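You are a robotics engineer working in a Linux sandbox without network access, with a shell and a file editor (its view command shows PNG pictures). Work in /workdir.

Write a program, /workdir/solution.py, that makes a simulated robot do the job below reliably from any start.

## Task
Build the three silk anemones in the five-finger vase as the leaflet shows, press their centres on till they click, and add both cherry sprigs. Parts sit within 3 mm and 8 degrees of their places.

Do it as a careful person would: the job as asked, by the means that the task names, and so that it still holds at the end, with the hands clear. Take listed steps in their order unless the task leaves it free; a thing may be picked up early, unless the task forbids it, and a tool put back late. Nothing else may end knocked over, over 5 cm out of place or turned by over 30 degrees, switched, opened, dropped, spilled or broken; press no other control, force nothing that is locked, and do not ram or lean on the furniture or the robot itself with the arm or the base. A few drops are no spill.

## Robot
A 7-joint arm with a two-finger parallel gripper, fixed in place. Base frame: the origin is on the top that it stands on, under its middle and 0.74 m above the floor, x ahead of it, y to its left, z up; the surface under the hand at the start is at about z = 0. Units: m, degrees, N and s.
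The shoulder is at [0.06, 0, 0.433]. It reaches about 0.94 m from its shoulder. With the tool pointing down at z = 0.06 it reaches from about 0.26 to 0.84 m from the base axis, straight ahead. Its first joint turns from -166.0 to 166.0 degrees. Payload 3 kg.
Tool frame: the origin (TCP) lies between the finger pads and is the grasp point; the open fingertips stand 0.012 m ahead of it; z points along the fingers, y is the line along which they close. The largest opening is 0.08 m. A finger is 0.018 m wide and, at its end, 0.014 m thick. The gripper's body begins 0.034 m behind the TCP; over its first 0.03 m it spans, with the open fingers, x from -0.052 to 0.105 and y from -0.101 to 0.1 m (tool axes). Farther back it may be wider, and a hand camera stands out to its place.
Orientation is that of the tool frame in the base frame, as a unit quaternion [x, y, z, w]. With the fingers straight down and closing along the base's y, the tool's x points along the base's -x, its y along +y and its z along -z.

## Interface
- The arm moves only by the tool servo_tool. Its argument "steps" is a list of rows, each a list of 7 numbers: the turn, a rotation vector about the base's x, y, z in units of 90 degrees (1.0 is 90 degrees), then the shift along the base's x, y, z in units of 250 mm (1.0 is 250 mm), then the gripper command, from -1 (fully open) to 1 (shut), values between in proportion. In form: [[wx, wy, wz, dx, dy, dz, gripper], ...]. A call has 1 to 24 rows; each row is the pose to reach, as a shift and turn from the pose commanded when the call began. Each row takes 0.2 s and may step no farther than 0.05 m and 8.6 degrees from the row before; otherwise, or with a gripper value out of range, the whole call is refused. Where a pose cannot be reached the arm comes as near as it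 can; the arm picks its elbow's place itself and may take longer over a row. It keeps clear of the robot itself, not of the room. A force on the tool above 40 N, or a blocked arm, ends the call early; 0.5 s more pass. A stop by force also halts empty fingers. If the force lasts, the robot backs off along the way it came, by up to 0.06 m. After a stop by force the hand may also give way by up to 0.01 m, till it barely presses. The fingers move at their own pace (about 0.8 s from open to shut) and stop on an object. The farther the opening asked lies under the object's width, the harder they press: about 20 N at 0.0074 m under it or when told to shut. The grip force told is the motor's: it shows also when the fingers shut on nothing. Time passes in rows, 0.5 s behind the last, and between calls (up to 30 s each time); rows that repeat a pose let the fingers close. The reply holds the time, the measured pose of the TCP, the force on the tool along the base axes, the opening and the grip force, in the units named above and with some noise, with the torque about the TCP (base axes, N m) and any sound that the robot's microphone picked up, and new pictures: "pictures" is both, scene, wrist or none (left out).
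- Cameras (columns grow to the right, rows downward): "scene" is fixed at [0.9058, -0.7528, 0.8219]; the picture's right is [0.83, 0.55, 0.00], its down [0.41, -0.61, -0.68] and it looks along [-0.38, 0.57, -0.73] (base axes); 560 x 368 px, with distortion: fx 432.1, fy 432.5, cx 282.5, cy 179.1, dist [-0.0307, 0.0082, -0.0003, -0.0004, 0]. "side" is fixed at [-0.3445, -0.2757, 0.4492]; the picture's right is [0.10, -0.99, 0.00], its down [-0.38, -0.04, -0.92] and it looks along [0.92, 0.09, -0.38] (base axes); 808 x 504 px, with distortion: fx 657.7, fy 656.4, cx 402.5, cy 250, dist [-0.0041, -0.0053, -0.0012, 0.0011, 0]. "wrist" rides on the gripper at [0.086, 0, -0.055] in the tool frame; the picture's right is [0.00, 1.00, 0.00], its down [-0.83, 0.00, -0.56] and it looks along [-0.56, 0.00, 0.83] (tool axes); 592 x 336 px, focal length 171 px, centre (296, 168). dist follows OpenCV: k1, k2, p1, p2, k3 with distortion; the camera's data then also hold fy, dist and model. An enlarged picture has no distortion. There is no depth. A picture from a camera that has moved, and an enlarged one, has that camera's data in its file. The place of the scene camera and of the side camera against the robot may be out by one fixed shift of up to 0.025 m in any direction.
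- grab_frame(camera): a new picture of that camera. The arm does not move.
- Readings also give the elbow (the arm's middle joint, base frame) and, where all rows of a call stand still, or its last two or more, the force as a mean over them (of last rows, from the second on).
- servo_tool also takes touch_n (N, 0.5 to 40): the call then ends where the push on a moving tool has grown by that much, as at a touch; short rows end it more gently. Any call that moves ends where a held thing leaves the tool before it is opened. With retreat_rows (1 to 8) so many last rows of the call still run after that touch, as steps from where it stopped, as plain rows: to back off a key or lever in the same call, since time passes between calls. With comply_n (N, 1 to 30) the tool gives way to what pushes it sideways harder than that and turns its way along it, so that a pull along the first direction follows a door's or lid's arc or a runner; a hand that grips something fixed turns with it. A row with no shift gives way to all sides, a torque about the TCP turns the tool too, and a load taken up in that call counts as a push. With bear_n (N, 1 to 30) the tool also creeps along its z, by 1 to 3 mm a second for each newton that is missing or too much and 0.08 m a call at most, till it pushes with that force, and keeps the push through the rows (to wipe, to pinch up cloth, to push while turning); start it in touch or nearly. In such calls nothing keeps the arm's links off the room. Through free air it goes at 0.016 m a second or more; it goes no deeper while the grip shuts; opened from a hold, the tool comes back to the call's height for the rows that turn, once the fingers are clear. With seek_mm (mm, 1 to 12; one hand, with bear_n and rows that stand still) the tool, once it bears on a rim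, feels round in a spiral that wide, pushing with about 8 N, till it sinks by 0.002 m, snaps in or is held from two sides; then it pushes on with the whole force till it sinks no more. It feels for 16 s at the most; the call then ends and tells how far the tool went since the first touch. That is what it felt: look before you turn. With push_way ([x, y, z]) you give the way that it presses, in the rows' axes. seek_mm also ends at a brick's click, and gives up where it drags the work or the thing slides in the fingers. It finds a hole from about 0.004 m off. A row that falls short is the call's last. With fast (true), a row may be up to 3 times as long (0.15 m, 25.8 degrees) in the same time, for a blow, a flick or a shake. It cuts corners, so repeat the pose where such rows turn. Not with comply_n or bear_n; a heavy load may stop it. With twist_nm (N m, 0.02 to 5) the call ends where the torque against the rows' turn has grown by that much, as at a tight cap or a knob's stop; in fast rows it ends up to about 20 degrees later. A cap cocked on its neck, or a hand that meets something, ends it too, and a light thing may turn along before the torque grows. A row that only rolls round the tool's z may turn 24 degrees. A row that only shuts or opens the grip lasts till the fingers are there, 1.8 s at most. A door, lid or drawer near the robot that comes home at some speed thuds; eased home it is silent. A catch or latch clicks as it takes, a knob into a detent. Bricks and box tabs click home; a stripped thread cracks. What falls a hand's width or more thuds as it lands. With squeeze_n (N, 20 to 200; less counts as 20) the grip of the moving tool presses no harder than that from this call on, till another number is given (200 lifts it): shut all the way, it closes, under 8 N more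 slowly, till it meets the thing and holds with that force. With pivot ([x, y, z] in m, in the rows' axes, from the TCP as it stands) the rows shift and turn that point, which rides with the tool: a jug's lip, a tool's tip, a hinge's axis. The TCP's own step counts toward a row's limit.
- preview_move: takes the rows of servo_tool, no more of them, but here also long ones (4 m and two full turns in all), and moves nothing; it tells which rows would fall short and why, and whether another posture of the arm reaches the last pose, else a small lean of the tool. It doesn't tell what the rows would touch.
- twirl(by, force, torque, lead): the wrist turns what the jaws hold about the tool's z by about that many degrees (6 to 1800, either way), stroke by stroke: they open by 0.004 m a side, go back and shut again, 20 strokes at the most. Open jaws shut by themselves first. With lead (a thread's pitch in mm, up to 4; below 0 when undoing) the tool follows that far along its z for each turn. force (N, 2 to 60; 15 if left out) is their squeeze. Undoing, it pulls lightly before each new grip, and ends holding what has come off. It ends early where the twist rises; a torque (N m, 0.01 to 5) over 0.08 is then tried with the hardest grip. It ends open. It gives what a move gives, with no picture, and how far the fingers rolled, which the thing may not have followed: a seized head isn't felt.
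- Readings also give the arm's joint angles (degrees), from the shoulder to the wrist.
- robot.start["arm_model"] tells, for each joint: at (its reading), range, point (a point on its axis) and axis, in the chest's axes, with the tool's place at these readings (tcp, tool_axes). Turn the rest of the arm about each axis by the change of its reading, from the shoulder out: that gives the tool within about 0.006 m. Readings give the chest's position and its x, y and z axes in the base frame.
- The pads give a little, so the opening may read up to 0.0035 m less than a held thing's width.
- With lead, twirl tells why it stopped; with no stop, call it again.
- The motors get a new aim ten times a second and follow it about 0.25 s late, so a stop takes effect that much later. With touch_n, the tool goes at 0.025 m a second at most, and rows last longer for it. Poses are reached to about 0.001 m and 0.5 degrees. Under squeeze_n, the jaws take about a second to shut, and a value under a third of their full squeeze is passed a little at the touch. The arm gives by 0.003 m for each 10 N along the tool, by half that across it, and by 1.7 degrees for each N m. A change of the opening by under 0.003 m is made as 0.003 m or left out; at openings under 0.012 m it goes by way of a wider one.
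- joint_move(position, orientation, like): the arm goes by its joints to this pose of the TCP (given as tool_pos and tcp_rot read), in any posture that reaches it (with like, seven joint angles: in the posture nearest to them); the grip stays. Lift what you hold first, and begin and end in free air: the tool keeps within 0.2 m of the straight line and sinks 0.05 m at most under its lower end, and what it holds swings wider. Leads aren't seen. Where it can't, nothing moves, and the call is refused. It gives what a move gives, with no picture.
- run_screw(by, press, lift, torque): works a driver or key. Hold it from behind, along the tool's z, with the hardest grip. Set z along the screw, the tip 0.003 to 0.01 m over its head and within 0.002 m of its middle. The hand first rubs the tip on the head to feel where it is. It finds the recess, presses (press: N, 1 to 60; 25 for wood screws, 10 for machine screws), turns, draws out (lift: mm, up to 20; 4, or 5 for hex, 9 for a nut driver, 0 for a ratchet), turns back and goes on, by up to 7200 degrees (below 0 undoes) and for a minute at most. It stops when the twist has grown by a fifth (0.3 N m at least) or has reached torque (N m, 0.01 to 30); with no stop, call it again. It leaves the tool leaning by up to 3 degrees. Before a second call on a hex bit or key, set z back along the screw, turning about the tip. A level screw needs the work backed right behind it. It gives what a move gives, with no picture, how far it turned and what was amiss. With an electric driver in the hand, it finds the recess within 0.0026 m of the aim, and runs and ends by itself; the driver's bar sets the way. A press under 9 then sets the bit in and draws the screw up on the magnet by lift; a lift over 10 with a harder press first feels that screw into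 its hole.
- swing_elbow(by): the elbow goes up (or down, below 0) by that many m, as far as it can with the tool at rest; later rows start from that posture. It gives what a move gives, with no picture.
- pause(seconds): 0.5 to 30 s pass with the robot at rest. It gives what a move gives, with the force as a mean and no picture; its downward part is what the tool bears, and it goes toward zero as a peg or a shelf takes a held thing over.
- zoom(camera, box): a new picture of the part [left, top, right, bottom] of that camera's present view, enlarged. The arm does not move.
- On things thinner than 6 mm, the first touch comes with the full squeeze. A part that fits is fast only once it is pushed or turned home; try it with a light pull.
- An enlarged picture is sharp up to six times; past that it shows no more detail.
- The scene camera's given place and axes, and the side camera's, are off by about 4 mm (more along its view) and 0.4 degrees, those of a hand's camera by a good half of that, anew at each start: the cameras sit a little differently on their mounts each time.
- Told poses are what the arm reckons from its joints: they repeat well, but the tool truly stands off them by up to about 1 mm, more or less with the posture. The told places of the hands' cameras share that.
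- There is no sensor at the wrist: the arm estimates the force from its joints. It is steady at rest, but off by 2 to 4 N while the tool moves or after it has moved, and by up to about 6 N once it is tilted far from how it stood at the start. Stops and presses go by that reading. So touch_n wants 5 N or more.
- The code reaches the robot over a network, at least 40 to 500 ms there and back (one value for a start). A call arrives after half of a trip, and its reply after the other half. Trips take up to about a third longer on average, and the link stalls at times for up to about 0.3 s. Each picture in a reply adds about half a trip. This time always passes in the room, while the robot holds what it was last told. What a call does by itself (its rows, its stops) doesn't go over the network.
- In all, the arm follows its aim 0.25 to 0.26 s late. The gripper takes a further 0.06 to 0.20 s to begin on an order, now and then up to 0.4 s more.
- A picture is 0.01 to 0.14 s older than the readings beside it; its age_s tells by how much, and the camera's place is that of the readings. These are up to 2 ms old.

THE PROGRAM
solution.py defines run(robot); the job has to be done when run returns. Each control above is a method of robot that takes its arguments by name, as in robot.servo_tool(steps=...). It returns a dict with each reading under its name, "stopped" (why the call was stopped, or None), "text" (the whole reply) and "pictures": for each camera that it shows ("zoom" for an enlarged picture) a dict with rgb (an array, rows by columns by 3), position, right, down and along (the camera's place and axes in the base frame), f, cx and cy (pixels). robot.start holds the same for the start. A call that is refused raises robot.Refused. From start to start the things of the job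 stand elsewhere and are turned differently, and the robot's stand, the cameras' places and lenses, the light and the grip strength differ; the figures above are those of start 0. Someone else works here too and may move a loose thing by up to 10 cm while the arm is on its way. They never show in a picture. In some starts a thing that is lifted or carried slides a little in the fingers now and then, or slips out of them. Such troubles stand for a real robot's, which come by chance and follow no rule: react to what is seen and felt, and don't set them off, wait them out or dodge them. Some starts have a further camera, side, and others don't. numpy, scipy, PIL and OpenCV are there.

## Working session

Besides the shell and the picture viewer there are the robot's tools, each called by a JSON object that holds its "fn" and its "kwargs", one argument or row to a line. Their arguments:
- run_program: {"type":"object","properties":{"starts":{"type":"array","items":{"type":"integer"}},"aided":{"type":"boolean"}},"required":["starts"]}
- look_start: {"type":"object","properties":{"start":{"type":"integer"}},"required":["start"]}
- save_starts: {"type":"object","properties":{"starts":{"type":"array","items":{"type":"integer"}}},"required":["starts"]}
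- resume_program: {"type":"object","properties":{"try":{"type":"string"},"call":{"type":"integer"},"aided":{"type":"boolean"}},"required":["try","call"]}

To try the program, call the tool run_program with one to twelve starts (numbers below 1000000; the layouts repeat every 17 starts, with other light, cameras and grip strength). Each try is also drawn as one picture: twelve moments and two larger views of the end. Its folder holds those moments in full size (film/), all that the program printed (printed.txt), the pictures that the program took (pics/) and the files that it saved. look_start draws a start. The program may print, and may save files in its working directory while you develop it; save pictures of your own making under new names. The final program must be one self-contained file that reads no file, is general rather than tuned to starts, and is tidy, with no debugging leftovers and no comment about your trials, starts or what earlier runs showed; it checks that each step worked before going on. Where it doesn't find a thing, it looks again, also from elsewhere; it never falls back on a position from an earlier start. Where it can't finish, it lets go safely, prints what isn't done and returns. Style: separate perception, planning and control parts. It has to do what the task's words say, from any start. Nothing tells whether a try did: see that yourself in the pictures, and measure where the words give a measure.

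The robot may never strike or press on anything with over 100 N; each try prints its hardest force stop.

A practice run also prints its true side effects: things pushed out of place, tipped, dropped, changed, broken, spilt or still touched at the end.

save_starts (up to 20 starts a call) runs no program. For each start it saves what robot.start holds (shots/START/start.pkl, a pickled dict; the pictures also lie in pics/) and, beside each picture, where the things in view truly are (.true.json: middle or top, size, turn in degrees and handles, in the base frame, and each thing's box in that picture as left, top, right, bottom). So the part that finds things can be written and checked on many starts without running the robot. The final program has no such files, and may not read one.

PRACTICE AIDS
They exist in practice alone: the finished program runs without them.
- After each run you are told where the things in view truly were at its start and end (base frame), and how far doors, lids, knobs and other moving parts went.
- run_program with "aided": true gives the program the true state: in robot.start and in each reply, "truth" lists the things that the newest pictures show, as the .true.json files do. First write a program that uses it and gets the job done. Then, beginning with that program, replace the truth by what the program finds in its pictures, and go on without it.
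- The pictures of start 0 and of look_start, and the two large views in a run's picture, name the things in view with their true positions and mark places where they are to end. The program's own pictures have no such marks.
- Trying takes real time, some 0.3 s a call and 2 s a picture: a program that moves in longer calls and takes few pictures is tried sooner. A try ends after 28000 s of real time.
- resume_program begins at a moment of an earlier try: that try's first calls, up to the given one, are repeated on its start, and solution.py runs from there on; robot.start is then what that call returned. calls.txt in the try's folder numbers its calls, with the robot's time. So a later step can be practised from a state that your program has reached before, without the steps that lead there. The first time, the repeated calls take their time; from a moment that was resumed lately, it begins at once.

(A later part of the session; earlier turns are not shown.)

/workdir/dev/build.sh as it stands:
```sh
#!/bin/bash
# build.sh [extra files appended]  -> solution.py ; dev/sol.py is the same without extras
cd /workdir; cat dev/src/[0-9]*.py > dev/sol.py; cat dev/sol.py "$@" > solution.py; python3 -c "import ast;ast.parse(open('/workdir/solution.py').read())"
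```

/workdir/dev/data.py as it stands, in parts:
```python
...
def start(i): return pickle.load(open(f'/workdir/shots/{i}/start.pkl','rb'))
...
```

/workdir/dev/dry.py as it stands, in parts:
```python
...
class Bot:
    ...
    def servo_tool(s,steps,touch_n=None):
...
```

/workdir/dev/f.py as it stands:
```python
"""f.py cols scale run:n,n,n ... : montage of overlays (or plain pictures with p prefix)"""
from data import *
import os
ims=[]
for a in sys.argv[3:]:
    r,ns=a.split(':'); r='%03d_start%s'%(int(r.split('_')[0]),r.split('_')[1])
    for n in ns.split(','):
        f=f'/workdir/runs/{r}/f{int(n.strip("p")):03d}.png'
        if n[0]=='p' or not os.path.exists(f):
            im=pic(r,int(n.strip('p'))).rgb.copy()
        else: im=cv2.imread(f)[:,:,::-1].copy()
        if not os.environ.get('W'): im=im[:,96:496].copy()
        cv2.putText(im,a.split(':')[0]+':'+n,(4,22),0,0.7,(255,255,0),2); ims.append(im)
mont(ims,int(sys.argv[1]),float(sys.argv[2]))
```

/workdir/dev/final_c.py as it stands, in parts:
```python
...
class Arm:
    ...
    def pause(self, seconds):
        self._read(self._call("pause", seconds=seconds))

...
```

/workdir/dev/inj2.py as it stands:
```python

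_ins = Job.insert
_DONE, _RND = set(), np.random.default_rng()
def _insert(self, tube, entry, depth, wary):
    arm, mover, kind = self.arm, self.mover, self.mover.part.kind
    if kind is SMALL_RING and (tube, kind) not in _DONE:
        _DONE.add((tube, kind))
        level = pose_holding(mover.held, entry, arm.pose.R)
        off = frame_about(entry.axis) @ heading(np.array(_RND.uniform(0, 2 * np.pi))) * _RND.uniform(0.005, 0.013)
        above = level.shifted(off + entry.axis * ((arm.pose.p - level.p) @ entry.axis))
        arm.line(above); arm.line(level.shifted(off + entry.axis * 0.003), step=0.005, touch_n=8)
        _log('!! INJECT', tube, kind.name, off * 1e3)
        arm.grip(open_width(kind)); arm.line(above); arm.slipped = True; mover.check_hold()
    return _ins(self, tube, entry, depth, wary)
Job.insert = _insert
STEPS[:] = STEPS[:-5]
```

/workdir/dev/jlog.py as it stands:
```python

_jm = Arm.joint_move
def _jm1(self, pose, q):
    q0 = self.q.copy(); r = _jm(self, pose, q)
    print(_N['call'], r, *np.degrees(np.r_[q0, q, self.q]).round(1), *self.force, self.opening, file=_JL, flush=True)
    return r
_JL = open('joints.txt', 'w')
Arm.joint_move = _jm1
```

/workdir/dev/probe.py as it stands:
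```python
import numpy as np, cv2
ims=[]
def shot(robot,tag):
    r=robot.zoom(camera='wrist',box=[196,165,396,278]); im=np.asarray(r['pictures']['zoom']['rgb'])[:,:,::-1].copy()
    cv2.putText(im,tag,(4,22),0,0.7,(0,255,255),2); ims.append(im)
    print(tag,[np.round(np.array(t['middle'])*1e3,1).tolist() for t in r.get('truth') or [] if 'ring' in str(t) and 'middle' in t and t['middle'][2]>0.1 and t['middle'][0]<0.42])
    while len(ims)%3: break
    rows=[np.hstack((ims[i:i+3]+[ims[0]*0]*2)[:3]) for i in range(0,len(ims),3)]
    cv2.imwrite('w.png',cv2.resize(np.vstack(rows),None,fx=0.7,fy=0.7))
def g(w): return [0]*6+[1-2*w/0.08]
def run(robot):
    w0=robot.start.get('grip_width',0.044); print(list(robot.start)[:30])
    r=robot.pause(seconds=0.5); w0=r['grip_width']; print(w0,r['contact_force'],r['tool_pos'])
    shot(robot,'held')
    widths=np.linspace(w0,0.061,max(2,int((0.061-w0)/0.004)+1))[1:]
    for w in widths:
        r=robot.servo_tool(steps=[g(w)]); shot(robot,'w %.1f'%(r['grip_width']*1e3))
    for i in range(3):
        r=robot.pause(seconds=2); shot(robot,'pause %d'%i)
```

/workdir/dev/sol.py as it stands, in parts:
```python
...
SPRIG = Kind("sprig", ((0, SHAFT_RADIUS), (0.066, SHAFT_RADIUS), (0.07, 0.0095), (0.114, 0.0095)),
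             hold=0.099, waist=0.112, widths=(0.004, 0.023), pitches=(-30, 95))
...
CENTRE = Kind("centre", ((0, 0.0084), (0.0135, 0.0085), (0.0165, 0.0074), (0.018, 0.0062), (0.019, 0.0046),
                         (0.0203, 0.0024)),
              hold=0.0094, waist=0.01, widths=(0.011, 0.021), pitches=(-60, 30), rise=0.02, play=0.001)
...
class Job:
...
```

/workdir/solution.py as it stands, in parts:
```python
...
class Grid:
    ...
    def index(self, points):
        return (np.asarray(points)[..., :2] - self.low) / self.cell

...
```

{"fn": "run_program", "kwargs": {
  "starts": [263,257,258,259,260,261],
  "aided": true
}}

```text
start 263: the program ran to its end; ended at 39 s after 25 calls; force stops 0; side effects: none; picture: runs/099_start263/film.png
truly, at the start (base frame, m): five-finger vase middle [0.46, -0.08, 0.04], turned 13.0 degrees; short flower stem middle [0.186, 0.076, 0.065], turned -10.0 degrees; calyx middle [0.308, -0.212, 0.005], turned -22.0 degrees; large petal ring middle [0.696, -0.239, 0.009], turned -39.0 degrees; small petal ring middle [0.648, -0.141, 0.008], turned -94.0 degrees; long flower stem middle [0.316, 0.053, 0.083], turned -10.0 degrees; calyx middle [0.102, -0.146, 0.005], turned -22.0 degrees; large petal ring middle [0.644, -0.022, 0.009], turned 116.0 degrees; small petal ring middle [0.59, -0.227, 0.008], turned -52.0 degrees; short flower stem middle [0.23, 0.068, 0.065], turned -10.0 degrees; calyx middle [0.185, -0.189, 0.005], turned 167.0 degrees; large petal ring middle [0.456, -0.24, 0.009], turned 122.0 degrees; small petal ring middle [0.794, -0.255, 0.008], turned -44.0 degrees; cherry blossom sprig middle [0.359, 0.045, 0.063], turned -10.0 degrees; cherry blossom sprig middle [0.273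, 0.061, 0.063], turned -10.0 degrees; flower centre middle [0.375, -0.174, 0.01], turned -166.0 degrees
truly, at the end (base frame, m): five-finger vase middle [0.46, -0.08, 0.04], turned 13.0 degrees; short flower stem middle [0.186, 0.076, 0.065], turned -10.0 degrees; calyx middle [0.308, -0.212, 0.005], turned -22.0 degrees; large petal ring middle [0.696, -0.239, 0.009], turned -39.0 degrees; small petal ring middle [0.648, -0.141, 0.008], turned -94.0 degrees; long flower stem middle [0.316, 0.053, 0.083], turned -10.0 degrees; calyx middle [0.102, -0.146, 0.005], turned -22.0 degrees; large petal ring middle [0.644, -0.022, 0.009], turned 116.0 degrees; small petal ring middle [0.59, -0.227, 0.008], turned -52.0 degrees; short flower stem middle [0.23, 0.068, 0.065], turned -10.0 degrees; calyx middle [0.185, -0.189, 0.005], turned 167.0 degrees; large petal ring middle [0.456, -0.24, 0.009], turned 122.0 degrees; small petal ring middle [0.794, -0.255, 0.008], turned -44.0 degrees; cherry blossom sprig middle [0.359, 0.045, 0.063], turned -10.0 degrees; cherry blossom sprig middle [0.273, 0.061, 0.063], turned -10.0 degrees; flower centre middle [0.375, -0.174, 0.01], turned -166.0 degrees
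EXC ^^^^^^^^^^^^^^
ValueError: max() iterable argument is empty

start 257: the program ran to its end; ended at 46 s after 25 calls; force stops 0; side effects: none; picture: runs/099_start257/film.png
truly, at the start (base frame, m): five-finger vase middle [0.394, -0.279, 0.04], turned -91.0 degrees; short flower stem middle [0.103, -0.203, 0.065], turned -3.0 degrees; calyx middle [0.229, -0.283, 0.005], turned 49.0 degrees; large petal ring middle [0.532, -0.12, 0.009], turned -122.0 degrees; small petal ring middle [0.597, -0.25, 0.008], turned 172.0 degrees; long flower stem middle [0.235, -0.21, 0.083], turned -3.0 degrees; calyx middle [0.13, -0.344, 0.005], turned -156.0 degrees; large petal ring middle [0.726, -0.169, 0.009], turned -130.0 degrees; small petal ring middle [0.732, -0.269, 0.008], turned -138.0 degrees; short flower stem middle [0.147, -0.205, 0.065], turned -3.0 degrees; calyx middle [0.185, -0.002, 0.005], turned 78.0 degrees; large petal ring middle [0.407, -0.093, 0.009], turned 93.0 degrees; small petal ring middle [0.515, -0.341, 0.008], turned 140.0 degrees; cherry blossom sprig middle [0.279, -0.212, 0.063], turned -3.0 degrees; cherry blossom sprig middle [0.191, -0.208, 0.063], turned -3.0 degrees; flower centre middle [0.49, -0.239, 0.01], turned -149.0 degrees
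truly, at the end (base frame, m): five-finger vase middle [0.394, -0.279, 0.04], turned -91.0 degrees; short flower stem middle [0.103, -0.203, 0.065], turned -3.0 degrees; calyx middle [0.229, -0.283, 0.005], turned 49.0 degrees; large petal ring middle [0.532, -0.12, 0.009], turned -122.0 degrees; small petal ring middle [0.597, -0.25, 0.008], turned 172.0 degrees; long flower stem middle [0.235, -0.21, 0.083], turned -3.0 degrees; calyx middle [0.13, -0.344, 0.005], turned -156.0 degrees; large petal ring middle [0.726, -0.169, 0.009], turned -130.0 degrees; small petal ring middle [0.732, -0.269, 0.008], turned -138.0 degrees; short flower stem middle [0.147, -0.205, 0.065], turned -3.0 degrees; calyx middle [0.185, -0.002, 0.005], turned 78.0 degrees; large petal ring middle [0.407, -0.093, 0.009], turned 93.0 degrees; small petal ring middle [0.515, -0.341, 0.008], turned 140.0 degrees; cherry blossom sprig middle [0.279, -0.212, 0.063], turned -3.0 degrees; cherry blossom sprig middle [0.191, -0.208, 0.063], turned -3.0 degrees; flower centre middle [0.49, -0.239, 0.01], turned -149.0 degrees
EXC ^^^^^^^^^^^^^^
ValueError: max() iterable argument is empty

start 258: the program ran to its end; ended at 29 s after 23 calls; force stops 0; side effects: none; picture: runs/099_start258/film.png
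truly, at the start (base frame, m): five-finger vase middle [0.451, -0.011, 0.04], turned 95.0 degrees; short flower stem middle [0.177, -0.204, 0.065], turned 20.0 degrees; calyx middle [0.298, -0.323, 0.005], turned -109.0 degrees; large petal ring middle [0.776, -0.167, 0.009], turned -113.0 degrees; small petal ring middle [0.55, -0.08, 0.008], turned 34.0 degrees; long flower stem middle [0.301, -0.159, 0.083], turned 20.0 degrees; calyx middle [0.349, -0.073, 0.005], turned 171.0 degrees; large petal ring middle [0.551, -0.211, 0.009], turned -157.0 degrees; small petal ring middle [0.424, -0.167, 0.008], turned 7.0 degrees; short flower stem middle [0.218, -0.189, 0.065], turned 20.0 degrees; calyx middle [0.207, -0.267, 0.005], turned -12.0 degrees; large petal ring middle [0.387, -0.312, 0.009], turned -149.0 degrees; small petal ring middle [0.637, -0.308, 0.008], turned -49.0 degrees; cherry blossom sprig middle [0.342, -0.144, 0.063], turned 20.0 degrees; cherry blossom sprig middle [0.259, -0.174, 0.063], turned 20.0 degrees; flower centre middle [0.326, 0.001, 0.01], turned -124.0 degrees
truly, at the end (base frame, m): five-finger vase middle [0.451, -0.011, 0.04], turned 95.0 degrees; short flower stem middle [0.177, -0.204, 0.065], turned 20.0 degrees; calyx middle [0.298, -0.323, 0.005], turned -109.0 degrees; large petal ring middle [0.776, -0.167, 0.009], turned -113.0 degrees; small petal ring middle [0.55, -0.08, 0.008], turned 34.0 degrees; long flower stem middle [0.301, -0.159, 0.083], turned 20.0 degrees; calyx middle [0.349, -0.073, 0.005], turned 171.0 degrees; large petal ring middle [0.551, -0.211, 0.009], turned -157.0 degrees; small petal ring middle [0.424, -0.167, 0.008], turned 7.0 degrees; short flower stem middle [0.218, -0.189, 0.065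], turned 20.0 degrees; calyx middle [0.207, -0.267, 0.005], turned -12.0 degrees; large petal ring middle [0.387, -0.312, 0.009], turned -149.0 degrees; small petal ring middle [0.637, -0.308, 0.008], turned -49.0 degrees; cherry blossom sprig middle [0.342, -0.144, 0.063], turned 20.0 degrees; cherry blossom sprig middle [0.259, -0.174, 0.063], turned 20.0 degrees; flower centre middle [0.326, 0.001, 0.01], turned -124.0 degrees
EXC ^^^^^^^^^^^^^^
ValueError: max() iterable argument is empty

start 259: the program ran to its end; ended at 43 s after 27 calls; force stops 0; side effects: none; picture: runs/099_start259/film.png
truly, at the start (base frame, m): five-finger vase middle [0.524, 0.069, 0.04], turned -89.0 degrees; short flower stem middle [0.234, 0.014, 0.065], turned 0.0 degrees; calyx middle [0.334, 0.136, 0.005], turned -132.0 degrees; large petal ring middle [0.53, -0.134, 0.009], turned 62.0 degrees; small petal ring middle [0.797, 0.07, 0.008], turned -19.0 degrees; long flower stem middle [0.366, 0.014, 0.083], turned 0.0 degrees; calyx middle [0.401, -0.047, 0.005], turned 44.0 degrees; large petal ring middle [0.741, -0.072, 0.009], turned -73.0 degrees; small petal ring middle [0.635, -0.186, 0.008], turned -16.0 degrees; short flower stem middle [0.278, 0.014, 0.065], turned 0.0 degrees; calyx middle [0.242, -0.127, 0.005], turned 87.0 degrees; large petal ring middle [0.884, -0.168, 0.009], turned -155.0 degrees; small petal ring middle [0.866, 0.02, 0.008], turned -88.0 degrees; cherry blossom sprig middle [0.41, 0.014, 0.063], turned 0.0 degrees; cherry blossom sprig middle [0.322, 0.014, 0.063], turned 0.0 degrees; flower centre middle [0.391, -0.098, 0.01], turned 17.0 degrees
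truly, at the end (base frame, m): five-finger vase middle [0.524, 0.069, 0.04], turned -89.0 degrees; short flower stem middle [0.234, 0.014, 0.065], turned 0.0 degrees; calyx middle [0.334, 0.136, 0.005], turned -132.0 degrees; large petal ring middle [0.53, -0.134, 0.009], turned 62.0 degrees; small petal ring middle [0.797, 0.07, 0.008], turned -19.0 degrees; long flower stem middle [0.366, 0.014, 0.083], turned 0.0 degrees; calyx middle [0.401, -0.047, 0.005], turned 44.0 degrees; large petal ring middle [0.741, -0.072, 0.009], turned -73.0 degrees; small petal ring middle [0.635, -0.186, 0.008], turned -16.0 degrees; short flower stem middle [0.278, 0.014, 0.065], turned 0.0 degrees; calyx middle [0.242, -0.127, 0.005], turned 87.0 degrees; large petal ring middle [0.884, -0.168, 0.009], turned -155.0 degrees; small petal ring middle [0.866, 0.02, 0.008], turned -88.0 degrees; cherry blossom sprig middle [0.41, 0.014, 0.063], turned 0.0 degrees; cherry blossom sprig middle [0.322, 0.014, 0.063], turned 0.0 degrees; flower centre middle [0.391, -0.098, 0.01], turned 17.0 degrees
EXC ^^^^^^^^^^^^^^
ValueError: max() iterable argument is empty

start 260: the program ran to its end; ended at 44 s after 25 calls; force stops 0; side effects: none; picture: runs/099_start260/film.png
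truly, at the start (base frame, m): five-finger vase middle [0.572, 0.391, 0.04], turned -49.0 degrees; short flower stem middle [0.181, 0.083, 0.065], turned 30.0 degrees; calyx middle [0.318, 0.044, 0.005], turned 102.0 degrees; large petal ring middle [0.689, 0.421, 0.009], turned -98.0 degrees; small petal ring middle [0.686, 0.248, 0.008], turned -158.0 degrees; long flower stem middle [0.296, 0.148, 0.083], turned 30.0 degrees; calyx middle [0.44, 0.047, 0.005], turned -94.0 degrees; large petal ring middle [0.579, 0.541, 0.009], turned -59.0 degrees; small petal ring middle [0.338, 0.278, 0.008], turned 43.0 degrees; short flower stem middle [0.22, 0.104, 0.065], turned 30.0 degrees; calyx middle [0.299, 0.334, 0.005], turned -136.0 degrees; large petal ring middle [0.61, 0.2, 0.009], turned 40.0 degrees; small petal ring middle [0.782, 0.344, 0.008], turned 53.0 degrees; cherry blossom sprig middle [0.334, 0.169, 0.063], turned 30.0 degrees; cherry blossom sprig middle [0.258, 0.126, 0.063], turned 30.0 degrees; flower centre middle [0.327, -0.09, 0.01], turned -104.0 degrees
truly, at the end (base frame, m): five-finger vase middle [0.572, 0.391, 0.04], turned -49.0 degrees; short flower stem middle [0.181, 0.083, 0.065], turned 30.0 degrees; calyx middle [0.318, 0.044, 0.005], turned 102.0 degrees; large petal ring middle [0.689, 0.421, 0.009], turned -98.0 degrees; small petal ring middle [0.686, 0.248, 0.008], turned -158.0 degrees; long flower stem middle [0.296, 0.148, 0.083], turned 30.0 degrees; calyx middle [0.44, 0.047, 0.005], turned -94.0 degrees; large petal ring middle [0.579, 0.541, 0.009], turned -59.0 degrees; small petal ring middle [0.338, 0.278, 0.008], turned 43.0 degrees; short flower stem middle [0.22, 0.104, 0.065], turned 30.0 degrees;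 calyx middle [0.299, 0.334, 0.005], turned -136.0 degrees; large petal ring middle [0.61, 0.2, 0.009], turned 40.0 degrees; small petal ring middle [0.782, 0.344, 0.008], turned 53.0 degrees; cherry blossom sprig middle [0.334, 0.169, 0.063], turned 30.0 degrees; cherry blossom sprig middle [0.258, 0.126, 0.063], turned 30.0 degrees; flower centre middle [0.327, -0.09, 0.01], turned -104.0 degrees
EXC ^^^^^^^^^^^^^^
ValueError: max() iterable argument is empty

start 261: the program ran to its end; ended at 32 s after 23 calls; force stops 0; side effects: none; picture: runs/099_start261/film.png
truly, at the start (base frame, m): five-finger vase middle [0.36, -0.308, 0.04], turned -93.0 degrees; short flower stem middle [-0.067, -0.206, 0.065], turned 7.0 degrees; calyx middle [0.306, -0.057, 0.005], turned -26.0 degrees; large petal ring middle [0.62, -0.384, 0.009], turned 157.0 degrees; small petal ring middle [0.702, -0.188, 0.008], turned 69.0 degrees; long flower stem middle [0.064, -0.189, 0.083], turned 7.0 degrees; calyx middle [-0.16, -0.267, 0.005], turned -148.0 degrees; large petal ring middle [0.557, -0.27, 0.009], turned -47.0 degrees; small petal ring middle [0.202, -0.333, 0.008], turned -43.0 degrees; short flower stem middle [-0.023, -0.2, 0.065], turned 7.0 degrees; calyx middle [0.129, -0.357, 0.005], turned 97.0 degrees; large petal ring middle [0.196, -0.216, 0.009], turned -28.0 degrees; small petal ring middle [0.759, -0.309, 0.008], turned -6.0 degrees; cherry blossom sprig middle [0.108, -0.183, 0.063], turned 7.0 degrees; cherry blossom sprig middle [0.021, -0.194, 0.063], turned 7.0 degrees; flower centre middle [0.186, -0.085, 0.01], turned 162.0 degrees
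truly, at the end (base frame, m): five-finger vase middle [0.36, -0.308, 0.04], turned -93.0 degrees; short flower stem middle [-0.067, -0.206, 0.065], turned 7.0 degrees; calyx middle [0.306, -0.057, 0.005], turned -26.0 degrees; large petal ring middle [0.62, -0.384, 0.009], turned 157.0 degrees; small petal ring middle [0.702, -0.188, 0.008], turned 69.0 degrees; long flower stem middle [0.064, -0.189, 0.083], turned 7.0 degrees; calyx middle [-0.16, -0.267, 0.005], turned -148.0 degrees; large petal ring middle [0.557, -0.27, 0.009], turned -47.0 degrees; small petal ring middle [0.202, -0.333, 0.008], turned -43.0 degrees; short flower stem middle [-0.023, -0.2, 0.065], turned 7.0 degrees; calyx middle [0.129, -0.357, 0.005], turned 97.0 degrees; large petal ring middle [0.196, -0.216, 0.009], turned -28.0 degrees; small petal ring middle [0.759, -0.309, 0.008], turned -6.0 degrees; cherry blossom sprig middle [0.108, -0.183, 0.063], turned 7.0 degrees; cherry blossom sprig middle [0.021, -0.194, 0.063], turned 7.0 degrees; flower centre middle [0.186, -0.085, 0.01], turned 162.0 degrees
EXC ^^^^^^^^^^^^^^
ValueError: max() iterable argument is empty
```

```bash
cd /workdir; sed -i '/^STEPS\[:\]/d' dev/inj2.py; cat >> dev/inj2.py <<'E'
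_ds = Job.do_step
Job.do_step = lambda self, step: None if step.kind in (CENTRE, SPRIG) else _ds(self, step)
E
dev/build.sh dev/dbg.py dev/jlog.py dev/inj2.py; tail -3 runs/099_start263/log.txt
```

```text
                       ~~~^^^^^^^^^^^^^^^^^^^^^^^^^^^^^^^^^^^^^^^^^^^^^^^^^^^^^^^^^^^^^
ValueError: max() iterable argument is empty
```

{"fn": "run_program", "kwargs": {
  "starts": [263,257,258,259,260,261],
  "aided": true
}}

```text
start 263: the program ran to its end; ended at 936 s after 656 calls; force stops 0; side effects: none; picture: runs/100_start263/film.png
truly, at the start (base frame, m): five-finger vase middle [0.46, -0.08, 0.04], turned 13.0 degrees; short flower stem middle [0.186, 0.076, 0.065], turned -10.0 degrees; calyx middle [0.308, -0.212, 0.005], turned -22.0 degrees; large petal ring middle [0.696, -0.239, 0.009], turned -39.0 degrees; small petal ring middle [0.648, -0.141, 0.008], turned -94.0 degrees; long flower stem middle [0.316, 0.053, 0.083], turned -10.0 degrees; calyx middle [0.102, -0.146, 0.005], turned -22.0 degrees; large petal ring middle [0.644, -0.022, 0.009], turned 116.0 degrees; small petal ring middle [0.59, -0.227, 0.008], turned -52.0 degrees; short flower stem middle [0.23, 0.068, 0.065], turned -10.0 degrees; calyx middle [0.185, -0.189, 0.005], turned 167.0 degrees; large petal ring middle [0.456, -0.24, 0.009], turned 122.0 degrees; small petal ring middle [0.794, -0.255, 0.008], turned -44.0 degrees; cherry blossom sprig middle [0.359, 0.045, 0.063], turned -10.0 degrees; cherry blossom sprig middle [0.273, 0.061, 0.063], turned -10.0 degrees; flower centre middle [0.375, -0.174, 0.01], turned -166.0 degrees
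truly, at the end (base frame, m): five-finger vase middle [0.46, -0.08, 0.04], turned 13.0 degrees; short flower stem middle [0.55, -0.059, 0.106], turned -41.0 degrees; calyx middle [0.359, -0.104, 0.142], turned 15.0 degrees; large petal ring middle [0.356, -0.105, 0.156], turned -31.0 degrees; small petal ring middle [0.355, -0.105, 0.158], turned 139.0 degrees; long flower stem middle [0.46, -0.08, 0.126], turned -51.0 degrees; calyx middle [0.461, -0.08, 0.182], turned 28.0 degrees; large petal ring middle [0.461, -0.08, 0.196], turned 47.0 degrees; small petal ring middle [0.46, -0.08, 0.199], turned -96.0 degrees; short flower stem middle [0.37, -0.102, 0.106], turned -39.0 degrees; calyx middle [0.561, -0.056, 0.142], turned -132.0 degrees; large petal ring middle [0.565, -0.055, 0.156], turned 121.0 degrees; small petal ring middle [0.566, -0.055, 0.158], turned 90.0 degrees; cherry blossom sprig middle [0.359, 0.045, 0.063], turned -10.0 degrees; cherry blossom sprig middle [0.273, 0.061, 0.063], turned -10.0 degrees; flower centre middle [0.375, -0.174, 0.01], turned -166.0 degrees
Done: three anemones and two sprigs stand in the vase.

start 257: the program ran to its end; ended at 1323 s after 769 calls; force stops 0; side effects: none; picture: runs/100_start257/film.png
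truly, at the start (base frame, m): five-finger vase middle [0.394, -0.279, 0.04], turned -91.0 degrees; short flower stem middle [0.103, -0.203, 0.065], turned -3.0 degrees; calyx middle [0.229, -0.283, 0.005], turned 49.0 degrees; large petal ring middle [0.532, -0.12, 0.009], turned -122.0 degrees; small petal ring middle [0.597, -0.25, 0.008], turned 172.0 degrees; long flower stem middle [0.235, -0.21, 0.083], turned -3.0 degrees; calyx middle [0.13, -0.344, 0.005], turned -156.0 degrees; large petal ring middle [0.726, -0.169, 0.009], turned -130.0 degrees; small petal ring middle [0.732, -0.269, 0.008], turned -138.0 degrees; short flower stem middle [0.147, -0.205, 0.065], turned -3.0 degrees; calyx middle [0.185, -0.002, 0.005], turned 78.0 degrees; large petal ring middle [0.407, -0.093, 0.009], turned 93.0 degrees; small petal ring middle [0.515, -0.341, 0.008], turned 140.0 degrees; cherry blossom sprig middle [0.279, -0.212, 0.063], turned -3.0 degrees; cherry blossom sprig middle [0.191, -0.208, 0.063], turned -3.0 degrees; flower centre middle [0.49, -0.239, 0.01], turned -149.0 degrees
truly, at the end (base frame, m): five-finger vase middle [0.352, -0.239, 0.04], turned -94.0 degrees; short flower stem middle [0.358, -0.147, 0.106], turned 47.0 degrees; calyx middle [0.352, -0.239, 0.182], turned 137.0 degrees; large petal ring middle [0.344, -0.346, 0.156], turned -175.0 degrees; small petal ring middle [0.345, -0.346, 0.159], turned 113.0 degrees; long flower stem middle [0.351, -0.239, 0.126], turned -52.0 degrees; calyx middle [0.358, -0.135, 0.142], turned -134.0 degrees; large petal ring middle [0.351, -0.239, 0.196], turned -160.0 degrees; small petal ring middle [0.351, -0.239, 0.199], turned 168.0 degrees; short flower stem middle [0.345, -0.331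, 0.106], turned -13.0 degrees; calyx middle [0.345, -0.342, 0.142], turned 172.0 degrees; large petal ring middle [0.359, -0.132, 0.155], turned 33.0 degrees; small petal ring middle [0.359, -0.131, 0.158], turned 82.0 degrees; cherry blossom sprig middle [0.279, -0.212, 0.063], turned -3.0 degrees; cherry blossom sprig middle [0.191, -0.208, 0.063], turned -3.0 degrees; flower centre middle [0.49, -0.239, 0.01], turned -149.0 degrees
Done: three anemones and two sprigs stand in the vase.

start 258: the program ran to its end; ended at 944 s after 695 calls; force stops 0; side effects: none; picture: runs/100_start258/film.png
truly, at the start (base frame, m): five-finger vase middle [0.451, -0.011, 0.04], turned 95.0 degrees; short flower stem middle [0.177, -0.204, 0.065], turned 20.0 degrees; calyx middle [0.298, -0.323, 0.005], turned -109.0 degrees; large petal ring middle [0.776, -0.167, 0.009], turned -113.0 degrees; small petal ring middle [0.55, -0.08, 0.008], turned 34.0 degrees; long flower stem middle [0.301, -0.159, 0.083], turned 20.0 degrees; calyx middle [0.349, -0.073, 0.005], turned 171.0 degrees; large petal ring middle [0.551, -0.211, 0.009], turned -157.0 degrees; small petal ring middle [0.424, -0.167, 0.008], turned 7.0 degrees; short flower stem middle [0.218, -0.189, 0.065], turned 20.0 degrees; calyx middle [0.207, -0.267, 0.005], turned -12.0 degrees; large petal ring middle [0.387, -0.312, 0.009], turned -149.0 degrees; small petal ring middle [0.637, -0.308, 0.008], turned -49.0 degrees; cherry blossom sprig middle [0.342, -0.144, 0.063], turned 20.0 degrees; cherry blossom sprig middle [0.259, -0.174, 0.063], turned 20.0 degrees; flower centre middle [0.326, 0.001, 0.01], turned -124.0 degrees
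truly, at the end (base frame, m): five-finger vase middle [0.451, -0.011, 0.04], turned 95.0 degrees; short flower stem middle [0.442, 0.082, 0.106], turned 36.0 degrees; calyx middle [0.461, -0.114, 0.142], turned -103.0 degrees; large petal ring middle [0.461, -0.117, 0.156], turned -153.0 degrees; small petal ring middle [0.461, -0.118, 0.159], turned 58.0 degrees; long flower stem middle [0.451, -0.011, 0.126], turned 71.0 degrees; calyx middle [0.451, -0.011, 0.182], turned 130.0 degrees; large petal ring middle [0.452, -0.011, 0.196], turned -109.0 degrees; small petal ring middle [0.452, -0.011, 0.199], turned 128.0 degrees; short flower stem middle [0.46, -0.103, 0.106], turned 17.0 degrees; calyx middle [0.441, 0.093, 0.142], turned 84.0 degrees; large petal ring middle [0.441, 0.097, 0.155], turned -68.0 degrees; small petal ring middle [0.441, 0.097, 0.158], turned 56.0 degrees; cherry blossom sprig middle [0.342, -0.143, 0.063], turned 20.0 degrees; cherry blossom sprig middle [0.259, -0.174, 0.063], turned 20.0 degrees; flower centre middle [0.326, 0.001, 0.01], turned -124.0 degrees
Done: three anemones and two sprigs stand in the vase.

start 259: the program ran to its end; ended at 940 s after 653 calls; force stops 0; side effects: none; picture: runs/100_start259/film.png
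truly, at the start (base frame, m): five-finger vase middle [0.524, 0.069, 0.04], turned -89.0 degrees; short flower stem middle [0.234, 0.014, 0.065], turned 0.0 degrees; calyx middle [0.334, 0.136, 0.005], turned -132.0 degrees; large petal ring middle [0.53, -0.134, 0.009], turned 62.0 degrees; small petal ring middle [0.797, 0.07, 0.008], turned -19.0 degrees; long flower stem middle [0.366, 0.014, 0.083], turned 0.0 degrees; calyx middle [0.401, -0.047, 0.005], turned 44.0 degrees; large petal ring middle [0.741, -0.072, 0.009], turned -73.0 degrees; small petal ring middle [0.635, -0.186, 0.008], turned -16.0 degrees; short flower stem middle [0.278, 0.014, 0.065], turned 0.0 degrees; calyx middle [0.242, -0.127, 0.005], turned 87.0 degrees; large petal ring middle [0.884, -0.168, 0.009], turned -155.0 degrees; small petal ring middle [0.866, 0.02, 0.008], turned -88.0 degrees; cherry blossom sprig middle [0.41, 0.014, 0.063], turned 0.0 degrees; cherry blossom sprig middle [0.322, 0.014, 0.063], turned 0.0 degrees; flower centre middle [0.391, -0.098, 0.01], turned 17.0 degrees
truly, at the end (base frame, m): five-finger vase middle [0.524, 0.069, 0.04], turned -89.0 degrees; short flower stem middle [0.522, 0.162, 0.106], turned -36.0 degrees; calyx middle [0.525, -0.034, 0.142], turned 167.0 degrees; large petal ring middle [0.525, -0.038, 0.156], turned 40.0 degrees; small petal ring middle [0.525, -0.038, 0.159], turned 68.0 degrees; long flower stem middle [0.524, 0.07, 0.126], turned -18.0 degrees; calyx middle [0.523, 0.07, 0.182], turned 106.0 degrees; large petal ring middle [0.524, 0.069, 0.196], turned -63.0 degrees; small petal ring middle [0.524, 0.069, 0.199], turned 164.0 degrees; short flower stem middle [0.525, -0.023, 0.106], turned 8.0 degrees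; calyx middle [0.522, 0.173, 0.142], turned 120.0 degrees; large petal ring middle [0.522, 0.177, 0.155], turned -93.0 degrees; small petal ring middle [0.522, 0.178, 0.158], turned -110.0 degrees; cherry blossom sprig middle [0.41, 0.013, 0.063], turned 0.0 degrees; cherry blossom sprig middle [0.322, 0.013, 0.063], turned 0.0 degrees; flower centre middle [0.391, -0.098, 0.01], turned 17.0 degrees
Done: three anemones and two sprigs stand in the vase.

start 260: the program ran to its end; ended at 1319 s after 787 calls; force stops 0; side effects: none; picture: runs/100_start260/film.png
truly, at the start (base frame, m): five-finger vase middle [0.572, 0.391, 0.04], turned -49.0 degrees; short flower stem middle [0.181, 0.083, 0.065], turned 30.0 degrees; calyx middle [0.318, 0.044, 0.005], turned 102.0 degrees; large petal ring middle [0.689, 0.421, 0.009], turned -98.0 degrees; small petal ring middle [0.686, 0.248, 0.008], turned -158.0 degrees; long flower stem middle [0.296, 0.148, 0.083], turned 30.0 degrees; calyx middle [0.44, 0.047, 0.005], turned -94.0 degrees; large petal ring middle [0.579, 0.541, 0.009], turned -59.0 degrees; small petal ring middle [0.338, 0.278, 0.008], turned 43.0 degrees; short flower stem middle [0.22, 0.104, 0.065], turned 30.0 degrees; calyx middle [0.299, 0.334, 0.005], turned -136.0 degrees; large petal ring middle [0.61, 0.2, 0.009], turned 40.0 degrees; small petal ring middle [0.782, 0.344, 0.008], turned 53.0 degrees; cherry blossom sprig middle [0.334, 0.169, 0.063], turned 30.0 degrees; cherry blossom sprig middle [0.258, 0.126, 0.063], turned 30.0 degrees; flower centre middle [0.327, -0.09, 0.01], turned -104.0 degrees
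truly, at the end (base frame, m): five-finger vase middle [0.572, 0.391, 0.04], turned -49.0 degrees; short flower stem middle [0.511, 0.461, 0.106], turned 41.0 degrees; calyx middle [0.572, 0.39, 0.182], turned 130.0 degrees; large petal ring middle [0.643, 0.31, 0.156], turned -118.0 degrees; small petal ring middle [0.643, 0.309, 0.159], turned -128.0 degrees; long flower stem middle [0.572, 0.391, 0.126], turned 26.0 degrees; calyx middle [0.503, 0.469, 0.142], turned -9.0 degrees; large petal ring middle [0.572, 0.391, 0.196], turned -139.0 degrees; small petal ring middle [0.572, 0.391, 0.199], turned -5.0 degrees; short flower stem middle [0.633, 0.321, 0.106], turned 90.0 degrees; calyx middle [0.64, 0.313, 0.142], turned -174.0 degrees; large petal ring middle [0.5, 0.472, 0.155], turned 64.0 degrees; small petal ring middle [0.5, 0.473, 0.158], turned 150.0 degrees; cherry blossom sprig middle [0.334, 0.169, 0.063], turned 30.0 degrees; cherry blossom sprig middle [0.258, 0.126, 0.063], turned 30.0 degrees; flower centre middle [0.327, -0.09, 0.01], turned -104.0 degrees
Done: three anemones and two sprigs stand in the vase.

start 261: the program ran to its end; ended at 947 s after 687 calls; force stops 0; side effects: none; picture: runs/100_start261/film.png
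truly, at the start (base frame, m): five-finger vase middle [0.36, -0.308, 0.04], turned -93.0 degrees; short flower stem middle [-0.067, -0.206, 0.065], turned 7.0 degrees; calyx middle [0.306, -0.057, 0.005], turned -26.0 degrees; large petal ring middle [0.62, -0.384, 0.009], turned 157.0 degrees; small petal ring middle [0.702, -0.188, 0.008], turned 69.0 degrees; long flower stem middle [0.064, -0.189, 0.083], turned 7.0 degrees; calyx middle [-0.16, -0.267, 0.005], turned -148.0 degrees; large petal ring middle [0.557, -0.27, 0.009], turned -47.0 degrees; small petal ring middle [0.202, -0.333, 0.008], turned -43.0 degrees; short flower stem middle [-0.023, -0.2, 0.065], turned 7.0 degrees; calyx middle [0.129, -0.357, 0.005], turned 97.0 degrees; large petal ring middle [0.196, -0.216, 0.009], turned -28.0 degrees; small petal ring middle [0.759, -0.309, 0.008], turned -6.0 degrees; cherry blossom sprig middle [0.108, -0.183, 0.063], turned 7.0 degrees; cherry blossom sprig middle [0.021, -0.194, 0.063], turned 7.0 degrees; flower centre middle [0.186, -0.085, 0.01], turned 162.0 degrees
truly, at the end (base frame, m): five-finger vase middle [0.36, -0.308, 0.04], turned -93.0 degrees; short flower stem middle [0.355, -0.401, 0.106], turned 80.0 degrees; calyx middle [0.36, -0.309, 0.182], turned -36.0 degrees; large petal ring middle [0.354, -0.416, 0.156], turned 119.0 degrees; small petal ring middle [0.354, -0.417, 0.158], turned 32.0 degrees; long flower stem middle [0.36, -0.308, 0.126], turned 59.0 degrees; calyx middle [0.366, -0.204, 0.142], turned -130.0 degrees; large petal ring middle [0.36, -0.308, 0.196], turned -57.0 degrees; small petal ring middle [0.36, -0.308, 0.199], turned -52.0 degrees; short flower stem middle [0.365, -0.216, 0.106], turned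 118.0 degrees; calyx middle [0.354, -0.412, 0.142], turned 118.0 degrees; large petal ring middle [0.366, -0.2, 0.155], turned -38.0 degrees; small petal ring middle [0.366, -0.199, 0.158], turned -8.0 degrees; cherry blossom sprig middle [0.108, -0.183, 0.063], turned 7.0 degrees; cherry blossom sprig middle [0.02, -0.195, 0.063], turned 7.0 degrees; flower centre middle [0.186, -0.085, 0.01], turned 162.0 degrees
Done: three anemones and two sprigs stand in the vase.
```

```bash
cd /workdir; for d in runs/100_start*; do echo == $d; grep -E '!!|heard' $d/log.txt | grep -v 'snap' | cut -c1-130 | grep -vE 'check_hold|find !!' ; done
```

```text
== runs/100_start257
[38] set_down !! calyx
[81] !! measure_entry false
[87] !! measure_entry false
[87] !! place VaseMoved the vase isn't where it was
[87] look_again !!
[334] !! slid 5.6 w 25.0 held [ 1.02  0.64 15.16] [-0.22 -0.1  -0.97]
[478] !! INJECT 0 small ring [-7.39 -7.73 -2.33]
[485] !! PERCHED small ring (array([ -8.11, -14.56,   5.8 ]), array([ 0.01, -0.39,  0.92]))
[495] set_down !! red small ring
[587] !! INJECT 4 small ring [10.3  -1.43  0.13]
[594] !! PERCHED small ring (array([11.69,  3.73,  9.85]), array([0.04, 0.29, 0.96]))
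[603] set_down !! blue small ring
[684] !! INJECT 2 small ring [-6.95 -4.74 -0.01]
[691] !! PERCHED small ring (array([-8.6 , -5.61, 10.59]), array([-0.09, -0.04,  0.99]))
[703] set_down !! white small ring
== runs/100_start258
[112] !! slid 5.8 w 4.8 held [57.14 -0.59 91.8 ] [-0.54  0.   -0.84]
[239] !! pick Missing the red large ring isn't where it should be
[386] !! INJECT 0 small ring [-3.35 -6.58 -1.76]
[393] !! PERCHED small ring (array([ -2.22, -13.81,   6.32]), array([ 0.01, -0.43,  0.9 ]))
[402] set_down !! red small ring
[492] !! INJECT 4 small ring [-5.25 -5.78  1.5 ]
[499] !! PERCHED small ring (array([-7.01,  3.46,  9.32]), array([-0.36,  0.31,  0.88]))
[508] set_down !! blue small ring
[612] !! INJECT 2 small ring [-0.97 -8.54  0.07]
[619] !! PERCHED small ring (array([-0.92, -8.89, 11.1 ]), array([-0.04, -0.09,  0.99]))
[628] set_down !! white small ring
== runs/100_start259
[369] !! INJECT 0 small ring [1.33 8.25 2.27]
[376] !! PERCHED small ring (array([ 1.06,  4.44, 13.15]), array([ 0.08, -0.2 ,  0.98]))
[385] set_down !! red small ring
[468] !! INJECT 4 small ring [-5.3   9.86 -2.64]
[475] !! PERCHED small ring (array([-4.5 , 13.04,  7.23]), array([-0.05,  0.35,  0.93]))
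[484] set_down !! blue small ring
[571] !! INJECT 2 small ring [7.16 7.17 0.01]
[578] !! PERCHED small ring (array([ 8.21,  7.05, 11.74]), array([0.06, 0.03, 1.  ]))
[590] set_down !! white small ring
== runs/100_start260
[38] set_down !! red large ring
[108]    !! elbow swung 0.087 0.044 [  2.  14.  24. 169. -14.  29.  12.] [  0.  -1.  32. 172.   3.  38.   0.]
[166] !! slid 4.7 w 4.7 held [85.31  0.41 67.27] [-0.79 -0.   -0.61]
[359] !! sees_home false
[360] !! release false
[360] !! place Trouble the blue large ring doesn't go on
[360] set_down !! blue large ring
[496] !! INJECT 0 small ring [4.98 9.47 1.09]
[503] !! PERCHED small ring (array([ 9.22,  5.32, 10.69]), array([ 0.24, -0.17,  0.96]))
[515] set_down !! red small ring
[608] !! INJECT 4 small ring [ 1.26 -9.48  2.21]
[615] !! PERCHED small ring (array([-2.51, -6.53, 12.55]), array([-0.29,  0.12,  0.95]))
[624] set_down !! blue small ring
[711] !! INJECT 2 small ring [ 4.61 -7.08 -0.05]
[718] !! PERCHED small ring (array([ 4.  , -8.19, 10.55]), array([-0.02, -0.12,  0.99]))
[727] set_down !! white small ring
== runs/100_start261
[84] !! slid 4.7 w 4.8 held [56.47 -0.39 93.31] [-0.53  0.   -0.85]
[131] !! slid 4.9 w 4.8 held [72.09 -0.12 80.53] [-0.67 -0.   -0.75]
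[343] !! pick Missing the white large ring isn't where it should be
[412] !! INJECT 0 small ring [8.51 7.61 2.31]
[419] !! PERCHED small ring (array([ 8.11,  3.45, 12.85]), array([ 0.  , -0.22,  0.98]))
[428] set_down !! red small ring
[510] !! INJECT 4 small ring [-0.99 -8.57  2.4 ]
[517] !! PERCHED small ring (array([-1.15, -3.79, 12.73]), array([-0.01,  0.22,  0.98]))
[526] set_down !! blue small ring
[611] !! INJECT 2 small ring [ -4.5  -10.28   0.06]
[618] !! PERCHED small ring (array([ -3.97, -13.33,  10.58]), array([ 0.04, -0.07,  1.  ]))
[627] set_down !! white small ring
== runs/100_start263
[73] !! slid 5.2 w 4.6 held [73.07 -0.86 80.46] [-0.67  0.   -0.74]
[115] !! slid 7.6 w 4.7 held [86.3  -0.39 65.2 ] [-0.8  0.  -0.6]
[359] !! INJECT 0 small ring [ 8.55 -5.95  1.66]
[366] !! PERCHED small ring (array([ 4.41, -8.37, 11.78]), array([-0.28, -0.15,  0.95]))
[379] set_down !! red small ring
[473] !! INJECT 4 small ring [-8.61  1.69  2.3 ]
[480] !! PERCHED small ring (array([-4.62,  3.86, 12.44]), array([0.19, 0.21, 0.96]))
[492] set_down !! blue small ring
[574] !! INJECT 2 small ring [ 8.61  2.5  -0.02]
[581] !! PERCHED small ring (array([ 9.07,  3.12, 10.78]), array([ 0.09, -0.02,  1.  ]))
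[591] set_down !! white small ring
```

```bash
cd /workdir; awk -F'[][]' '$2>=335 && $2<=392' runs/100_start260/log.txt | cut -c1-220; sed -n 345,362p runs/100_start260/calls.txt
```

```text
[347]   fit fit_part<fit_held [70] sup 0.76 vis 1.00 [-0.4   0.54 -0.07] [-1.3  -0.17  0.  ]
[347] measure_held -> 1.7 w 59.5 held [-0.6   0.93 17.31] [ 0.   -0.02 -1.  ]
[348]   fit <genexpr><fit_pin [71] sup 0.76 vis 1.28 [ 0.74 -0.23  0.02] [ 0.06 -0.45  0.  ]
[348]   fit <genexpr><fit_pin [71] sup 0.77 vis 1.28 [ 0.75 -0.21  0.02] [ 0.08 -0.46  0.  ]
[352]   fit fit_part<still_held [72] sup 0.88 vis 1.00 [ 0.26 -0.24 -0.18] [-0.26 -0.1   0.  ]
[354]   fit fit_part<still_held [73] sup 0.78 vis 1.00 [ 0.13 -0.18 -0.22] [-0.36 -0.06  0.  ]
[359]   fit sits_home<sees_home [74] sup 0.12 vis 0.53 [-0.02  0.02  1.53] [ 0.13 -0.23  0.  ]
[359] !! sees_home false
[360] !! release false
[360] !! place Trouble the blue large ring doesn't go on
[360] set_down !! blue large ring
[381]    ~ stopped in row 3: TOUCH F [0.2 0.4 1. ]
345 521.4 s joint_move
346 522.6 s joint_move
347 522.8 s zoom
348 523.3 s zoom
349 524.6 s servo_tool
350 526.6 s servo_tool
351 527.8 s servo_tool
352 528.0 s zoom
353 530.2 s servo_tool
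354 530.5 s zoom
355 536.7 s servo_tool
356 542.7 s servo_tool
357 547.9 s servo_tool
358 549.7 s servo_tool
359 550.0 s zoom
360 552.4 s servo_tool
361 554.5 s joint_move
362 555.9 s servo_tool
```

```bash
cd /workdir/dev; python3 f.py 3 0.72 100_260:p72,p73,p74; awk -F'[][]' '$2>=381 && $2<=430' ../runs/100_start260/log.txt | cut -c1-160 | head -30
```

```text
[381]    ~ stopped in row 3: TOUCH F [0.2 0.4 1. ]
[396] find !! blue large ring [0.48 0.25 0.02]
[400] examine [449.4  257.37   0.  ]
[404]   fit fit_part<fit_freely [77, 78] sup 0.91 vis 1.00 [-2.68 -2.5  -1.21] [ 0.81 -0.84 -0.04] [0.92 0.9 ]
[404]   fit fit_part<fit_freely [77] sup 0.91 vis 1.00 [-0.14  0.07  0.28] [-0.6   0.04 -0.04]
[404]   fit fit_part<fit_freely [78] sup 0.90 vis 1.00 [ 0.03 -0.09  0.13] [0.26 0.32 0.03]
[404] FALLEN large ring (array([448.85, 255.28,   9.  ]), array([0., 0., 1.]))
[404] find -> True
[404] pick blue large ring [448.85 255.28  -0.  ] pitch -0 cost 0.04 q [ 34.  36.  -0. 138.   2.   7.  32.]
[407]   fit fit_part<fit_at [79] sup 0.93 vis 1.00 [-0.68  0.01  0.  ] [0. 0. 0.]
[410]   fit fit_part<fit_at [80] sup 0.95 vis 1.00 [ 0.3  -0.09  0.  ] [0. 0. 0.]
[416] pick -> w 59.3 held [ 1.04 -0.41 16.9 ] [ 0.  0. -1.]
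[425]   fit fit_part<fit_held [81] sup 0.78 vis 1.00 [ 0.6   0.98 -0.27] [-0.72 -0.03  0.  ]
[425] measure_held -> 1.7 w 59.3 held [ 1.62  0.78 16.63] [ 0.   -0.01 -1.  ]
[426]   fit <genexpr><fit_pin [82] sup 0.61 vis 1.28 [-1.65  0.34  0.05] [ 0.02 -0.56  0.  ]
[426]   fit <genexpr><fit_pin [82] sup 0.28 vis 1.28 [-0.46  0.29  0.03] [ 0.02 -0.11  0.  ]
[430]   fit fit_part<still_held [83] sup 0.80 vis 1.00 [-0.42  0.05 -0.16] [ 0.22 -0.17  0.  ]
```

View /workdir/dev/m.png

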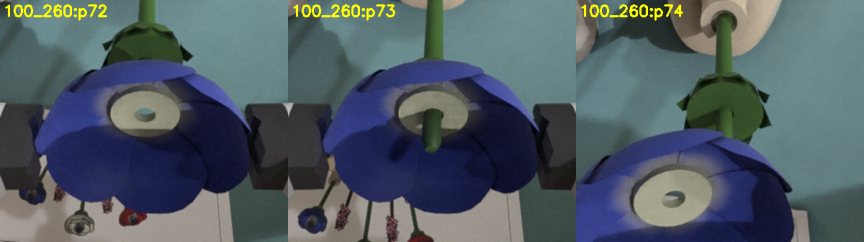

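```bash
cd /workdir; python3 - <<'E'
s=open('dev/probe.py').read()
s=s[:s.index('def run(robot)')]+'''def run(robot):
    w0=robot.start['grip_width']
    widths=np.linspace(w0,0.076,max(2,int((0.076-w0)/0.004)+1))[1:]
    shot(robot,'held')
    for w in (*widths,0.076):
        r=robot.servo_tool(steps=[g(w)]*12); shot(robot,'w %.1f'%(r['grip_width']*1e3)); print(r['contact_force'])
'''
open('solution.py','w').write(s.replace('[196,165,396,278]','[176,150,416,286]'))
E
```

```text
(no output)
```

{"fn": "resume_program", "kwargs": {
  "try": "100_start260",
  "call": 354,
  "aided": true
}}

```text
start 260: the program ran to its end; ended at 550 s after 11 calls; force stops 0; side effects: fl blue outer is still touched; picture: runs/101_start260/film.png
truly, at the start (base frame, m): five-finger vase middle [0.572, 0.391, 0.04], turned -49.0 degrees; short flower stem middle [0.181, 0.083, 0.065], turned 30.0 degrees; calyx middle [0.318, 0.044, 0.005], turned 102.0 degrees; large petal ring middle [0.689, 0.421, 0.009], turned -98.0 degrees; small petal ring middle [0.686, 0.248, 0.008], turned -158.0 degrees; long flower stem middle [0.296, 0.148, 0.083], turned 30.0 degrees; calyx middle [0.44, 0.047, 0.005], turned -94.0 degrees; large petal ring middle [0.579, 0.541, 0.009], turned -59.0 degrees; small petal ring middle [0.338, 0.278, 0.008], turned 43.0 degrees; short flower stem middle [0.22, 0.104, 0.065], turned 30.0 degrees; calyx middle [0.299, 0.334, 0.005], turned -136.0 degrees; large petal ring middle [0.61, 0.2, 0.009], turned 40.0 degrees; small petal ring middle [0.782, 0.344, 0.008], turned 53.0 degrees; cherry blossom sprig middle [0.334, 0.169, 0.063], turned 30.0 degrees; cherry blossom sprig middle [0.258, 0.126, 0.063], turned 30.0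 degrees; flower centre middle [0.327, -0.09, 0.01], turned -104.0 degrees
truly, at the end (base frame, m): five-finger vase middle [0.572, 0.391, 0.04], turned -49.0 degrees; short flower stem middle [0.513, 0.462, 0.106], turned 41.0 degrees; calyx middle [0.572, 0.391, 0.182], turned 130.0 degrees; large petal ring middle [0.643, 0.311, 0.156], turned -118.0 degrees; small petal ring middle [0.686, 0.248, 0.008], turned -158.0 degrees; long flower stem middle [0.572, 0.391, 0.126], turned 26.0 degrees; calyx middle [0.507, 0.472, 0.143], turned -10.0 degrees; large petal ring middle [0.579, 0.541, 0.009], turned -59.0 degrees; small petal ring middle [0.338, 0.278, 0.008], turned 43.0 degrees; short flower stem middle [0.633, 0.322, 0.106], turned 89.0 degrees; calyx middle [0.641, 0.313, 0.142], turned -174.0 degrees; large petal ring middle [0.506, 0.476, 0.159], turned 89.0 degrees; small petal ring middle [0.782, 0.344, 0.008], turned 53.0 degrees; cherry blossom sprig middle [0.334, 0.169, 0.063], turned 30.0 degrees; cherry blossom sprig middle [0.258, 0.126, 0.063], turned 30.0 degrees; flower centre middle [0.327, -0.09, 0.01], turned -104.0 degrees
held []
w 63.5 []
[0.8, 1.2, 0.9]
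w 67.4 []
[0.7, 0.8, 0.8]
w 71.3 []
[0.2, 0.3, 1.1]
w 76.0 []
[0.3, 0.0, 0.9]
w 76.0 []
[0.2, 0.1, 1.0]
```

View /workdir/runs/101_start260/w.png

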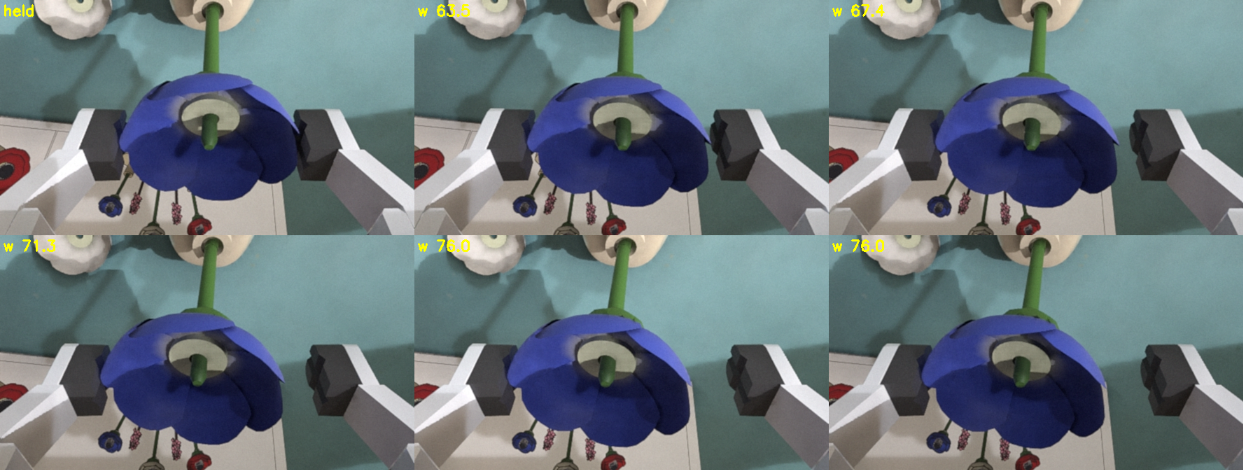

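```bash
cd /workdir; python3 - <<'E'
s=open('dev/probe.py').read()
s=s[:s.index('def run(robot)')]+'''def run(robot):
    w0=robot.start['grip_width']
    widths=np.linspace(w0,0.076,max(2,int((0.076-w0)/0.004)+1))[1:]
    shot(robot,'held')
    r=robot.servo_tool(steps=[g(w) for w in (*widths,0.076)]); shot(robot,'open'); print(r['contact_force'])
    for i in range(4):
        r=robot.pause(seconds=2); shot(robot,'pause %d'%i); print(r['contact_force'])
'''
open('solution.py','w').write(s.replace('[196,165,396,278]','[176,150,416,286]'))
E
```

```text
(no output)
```

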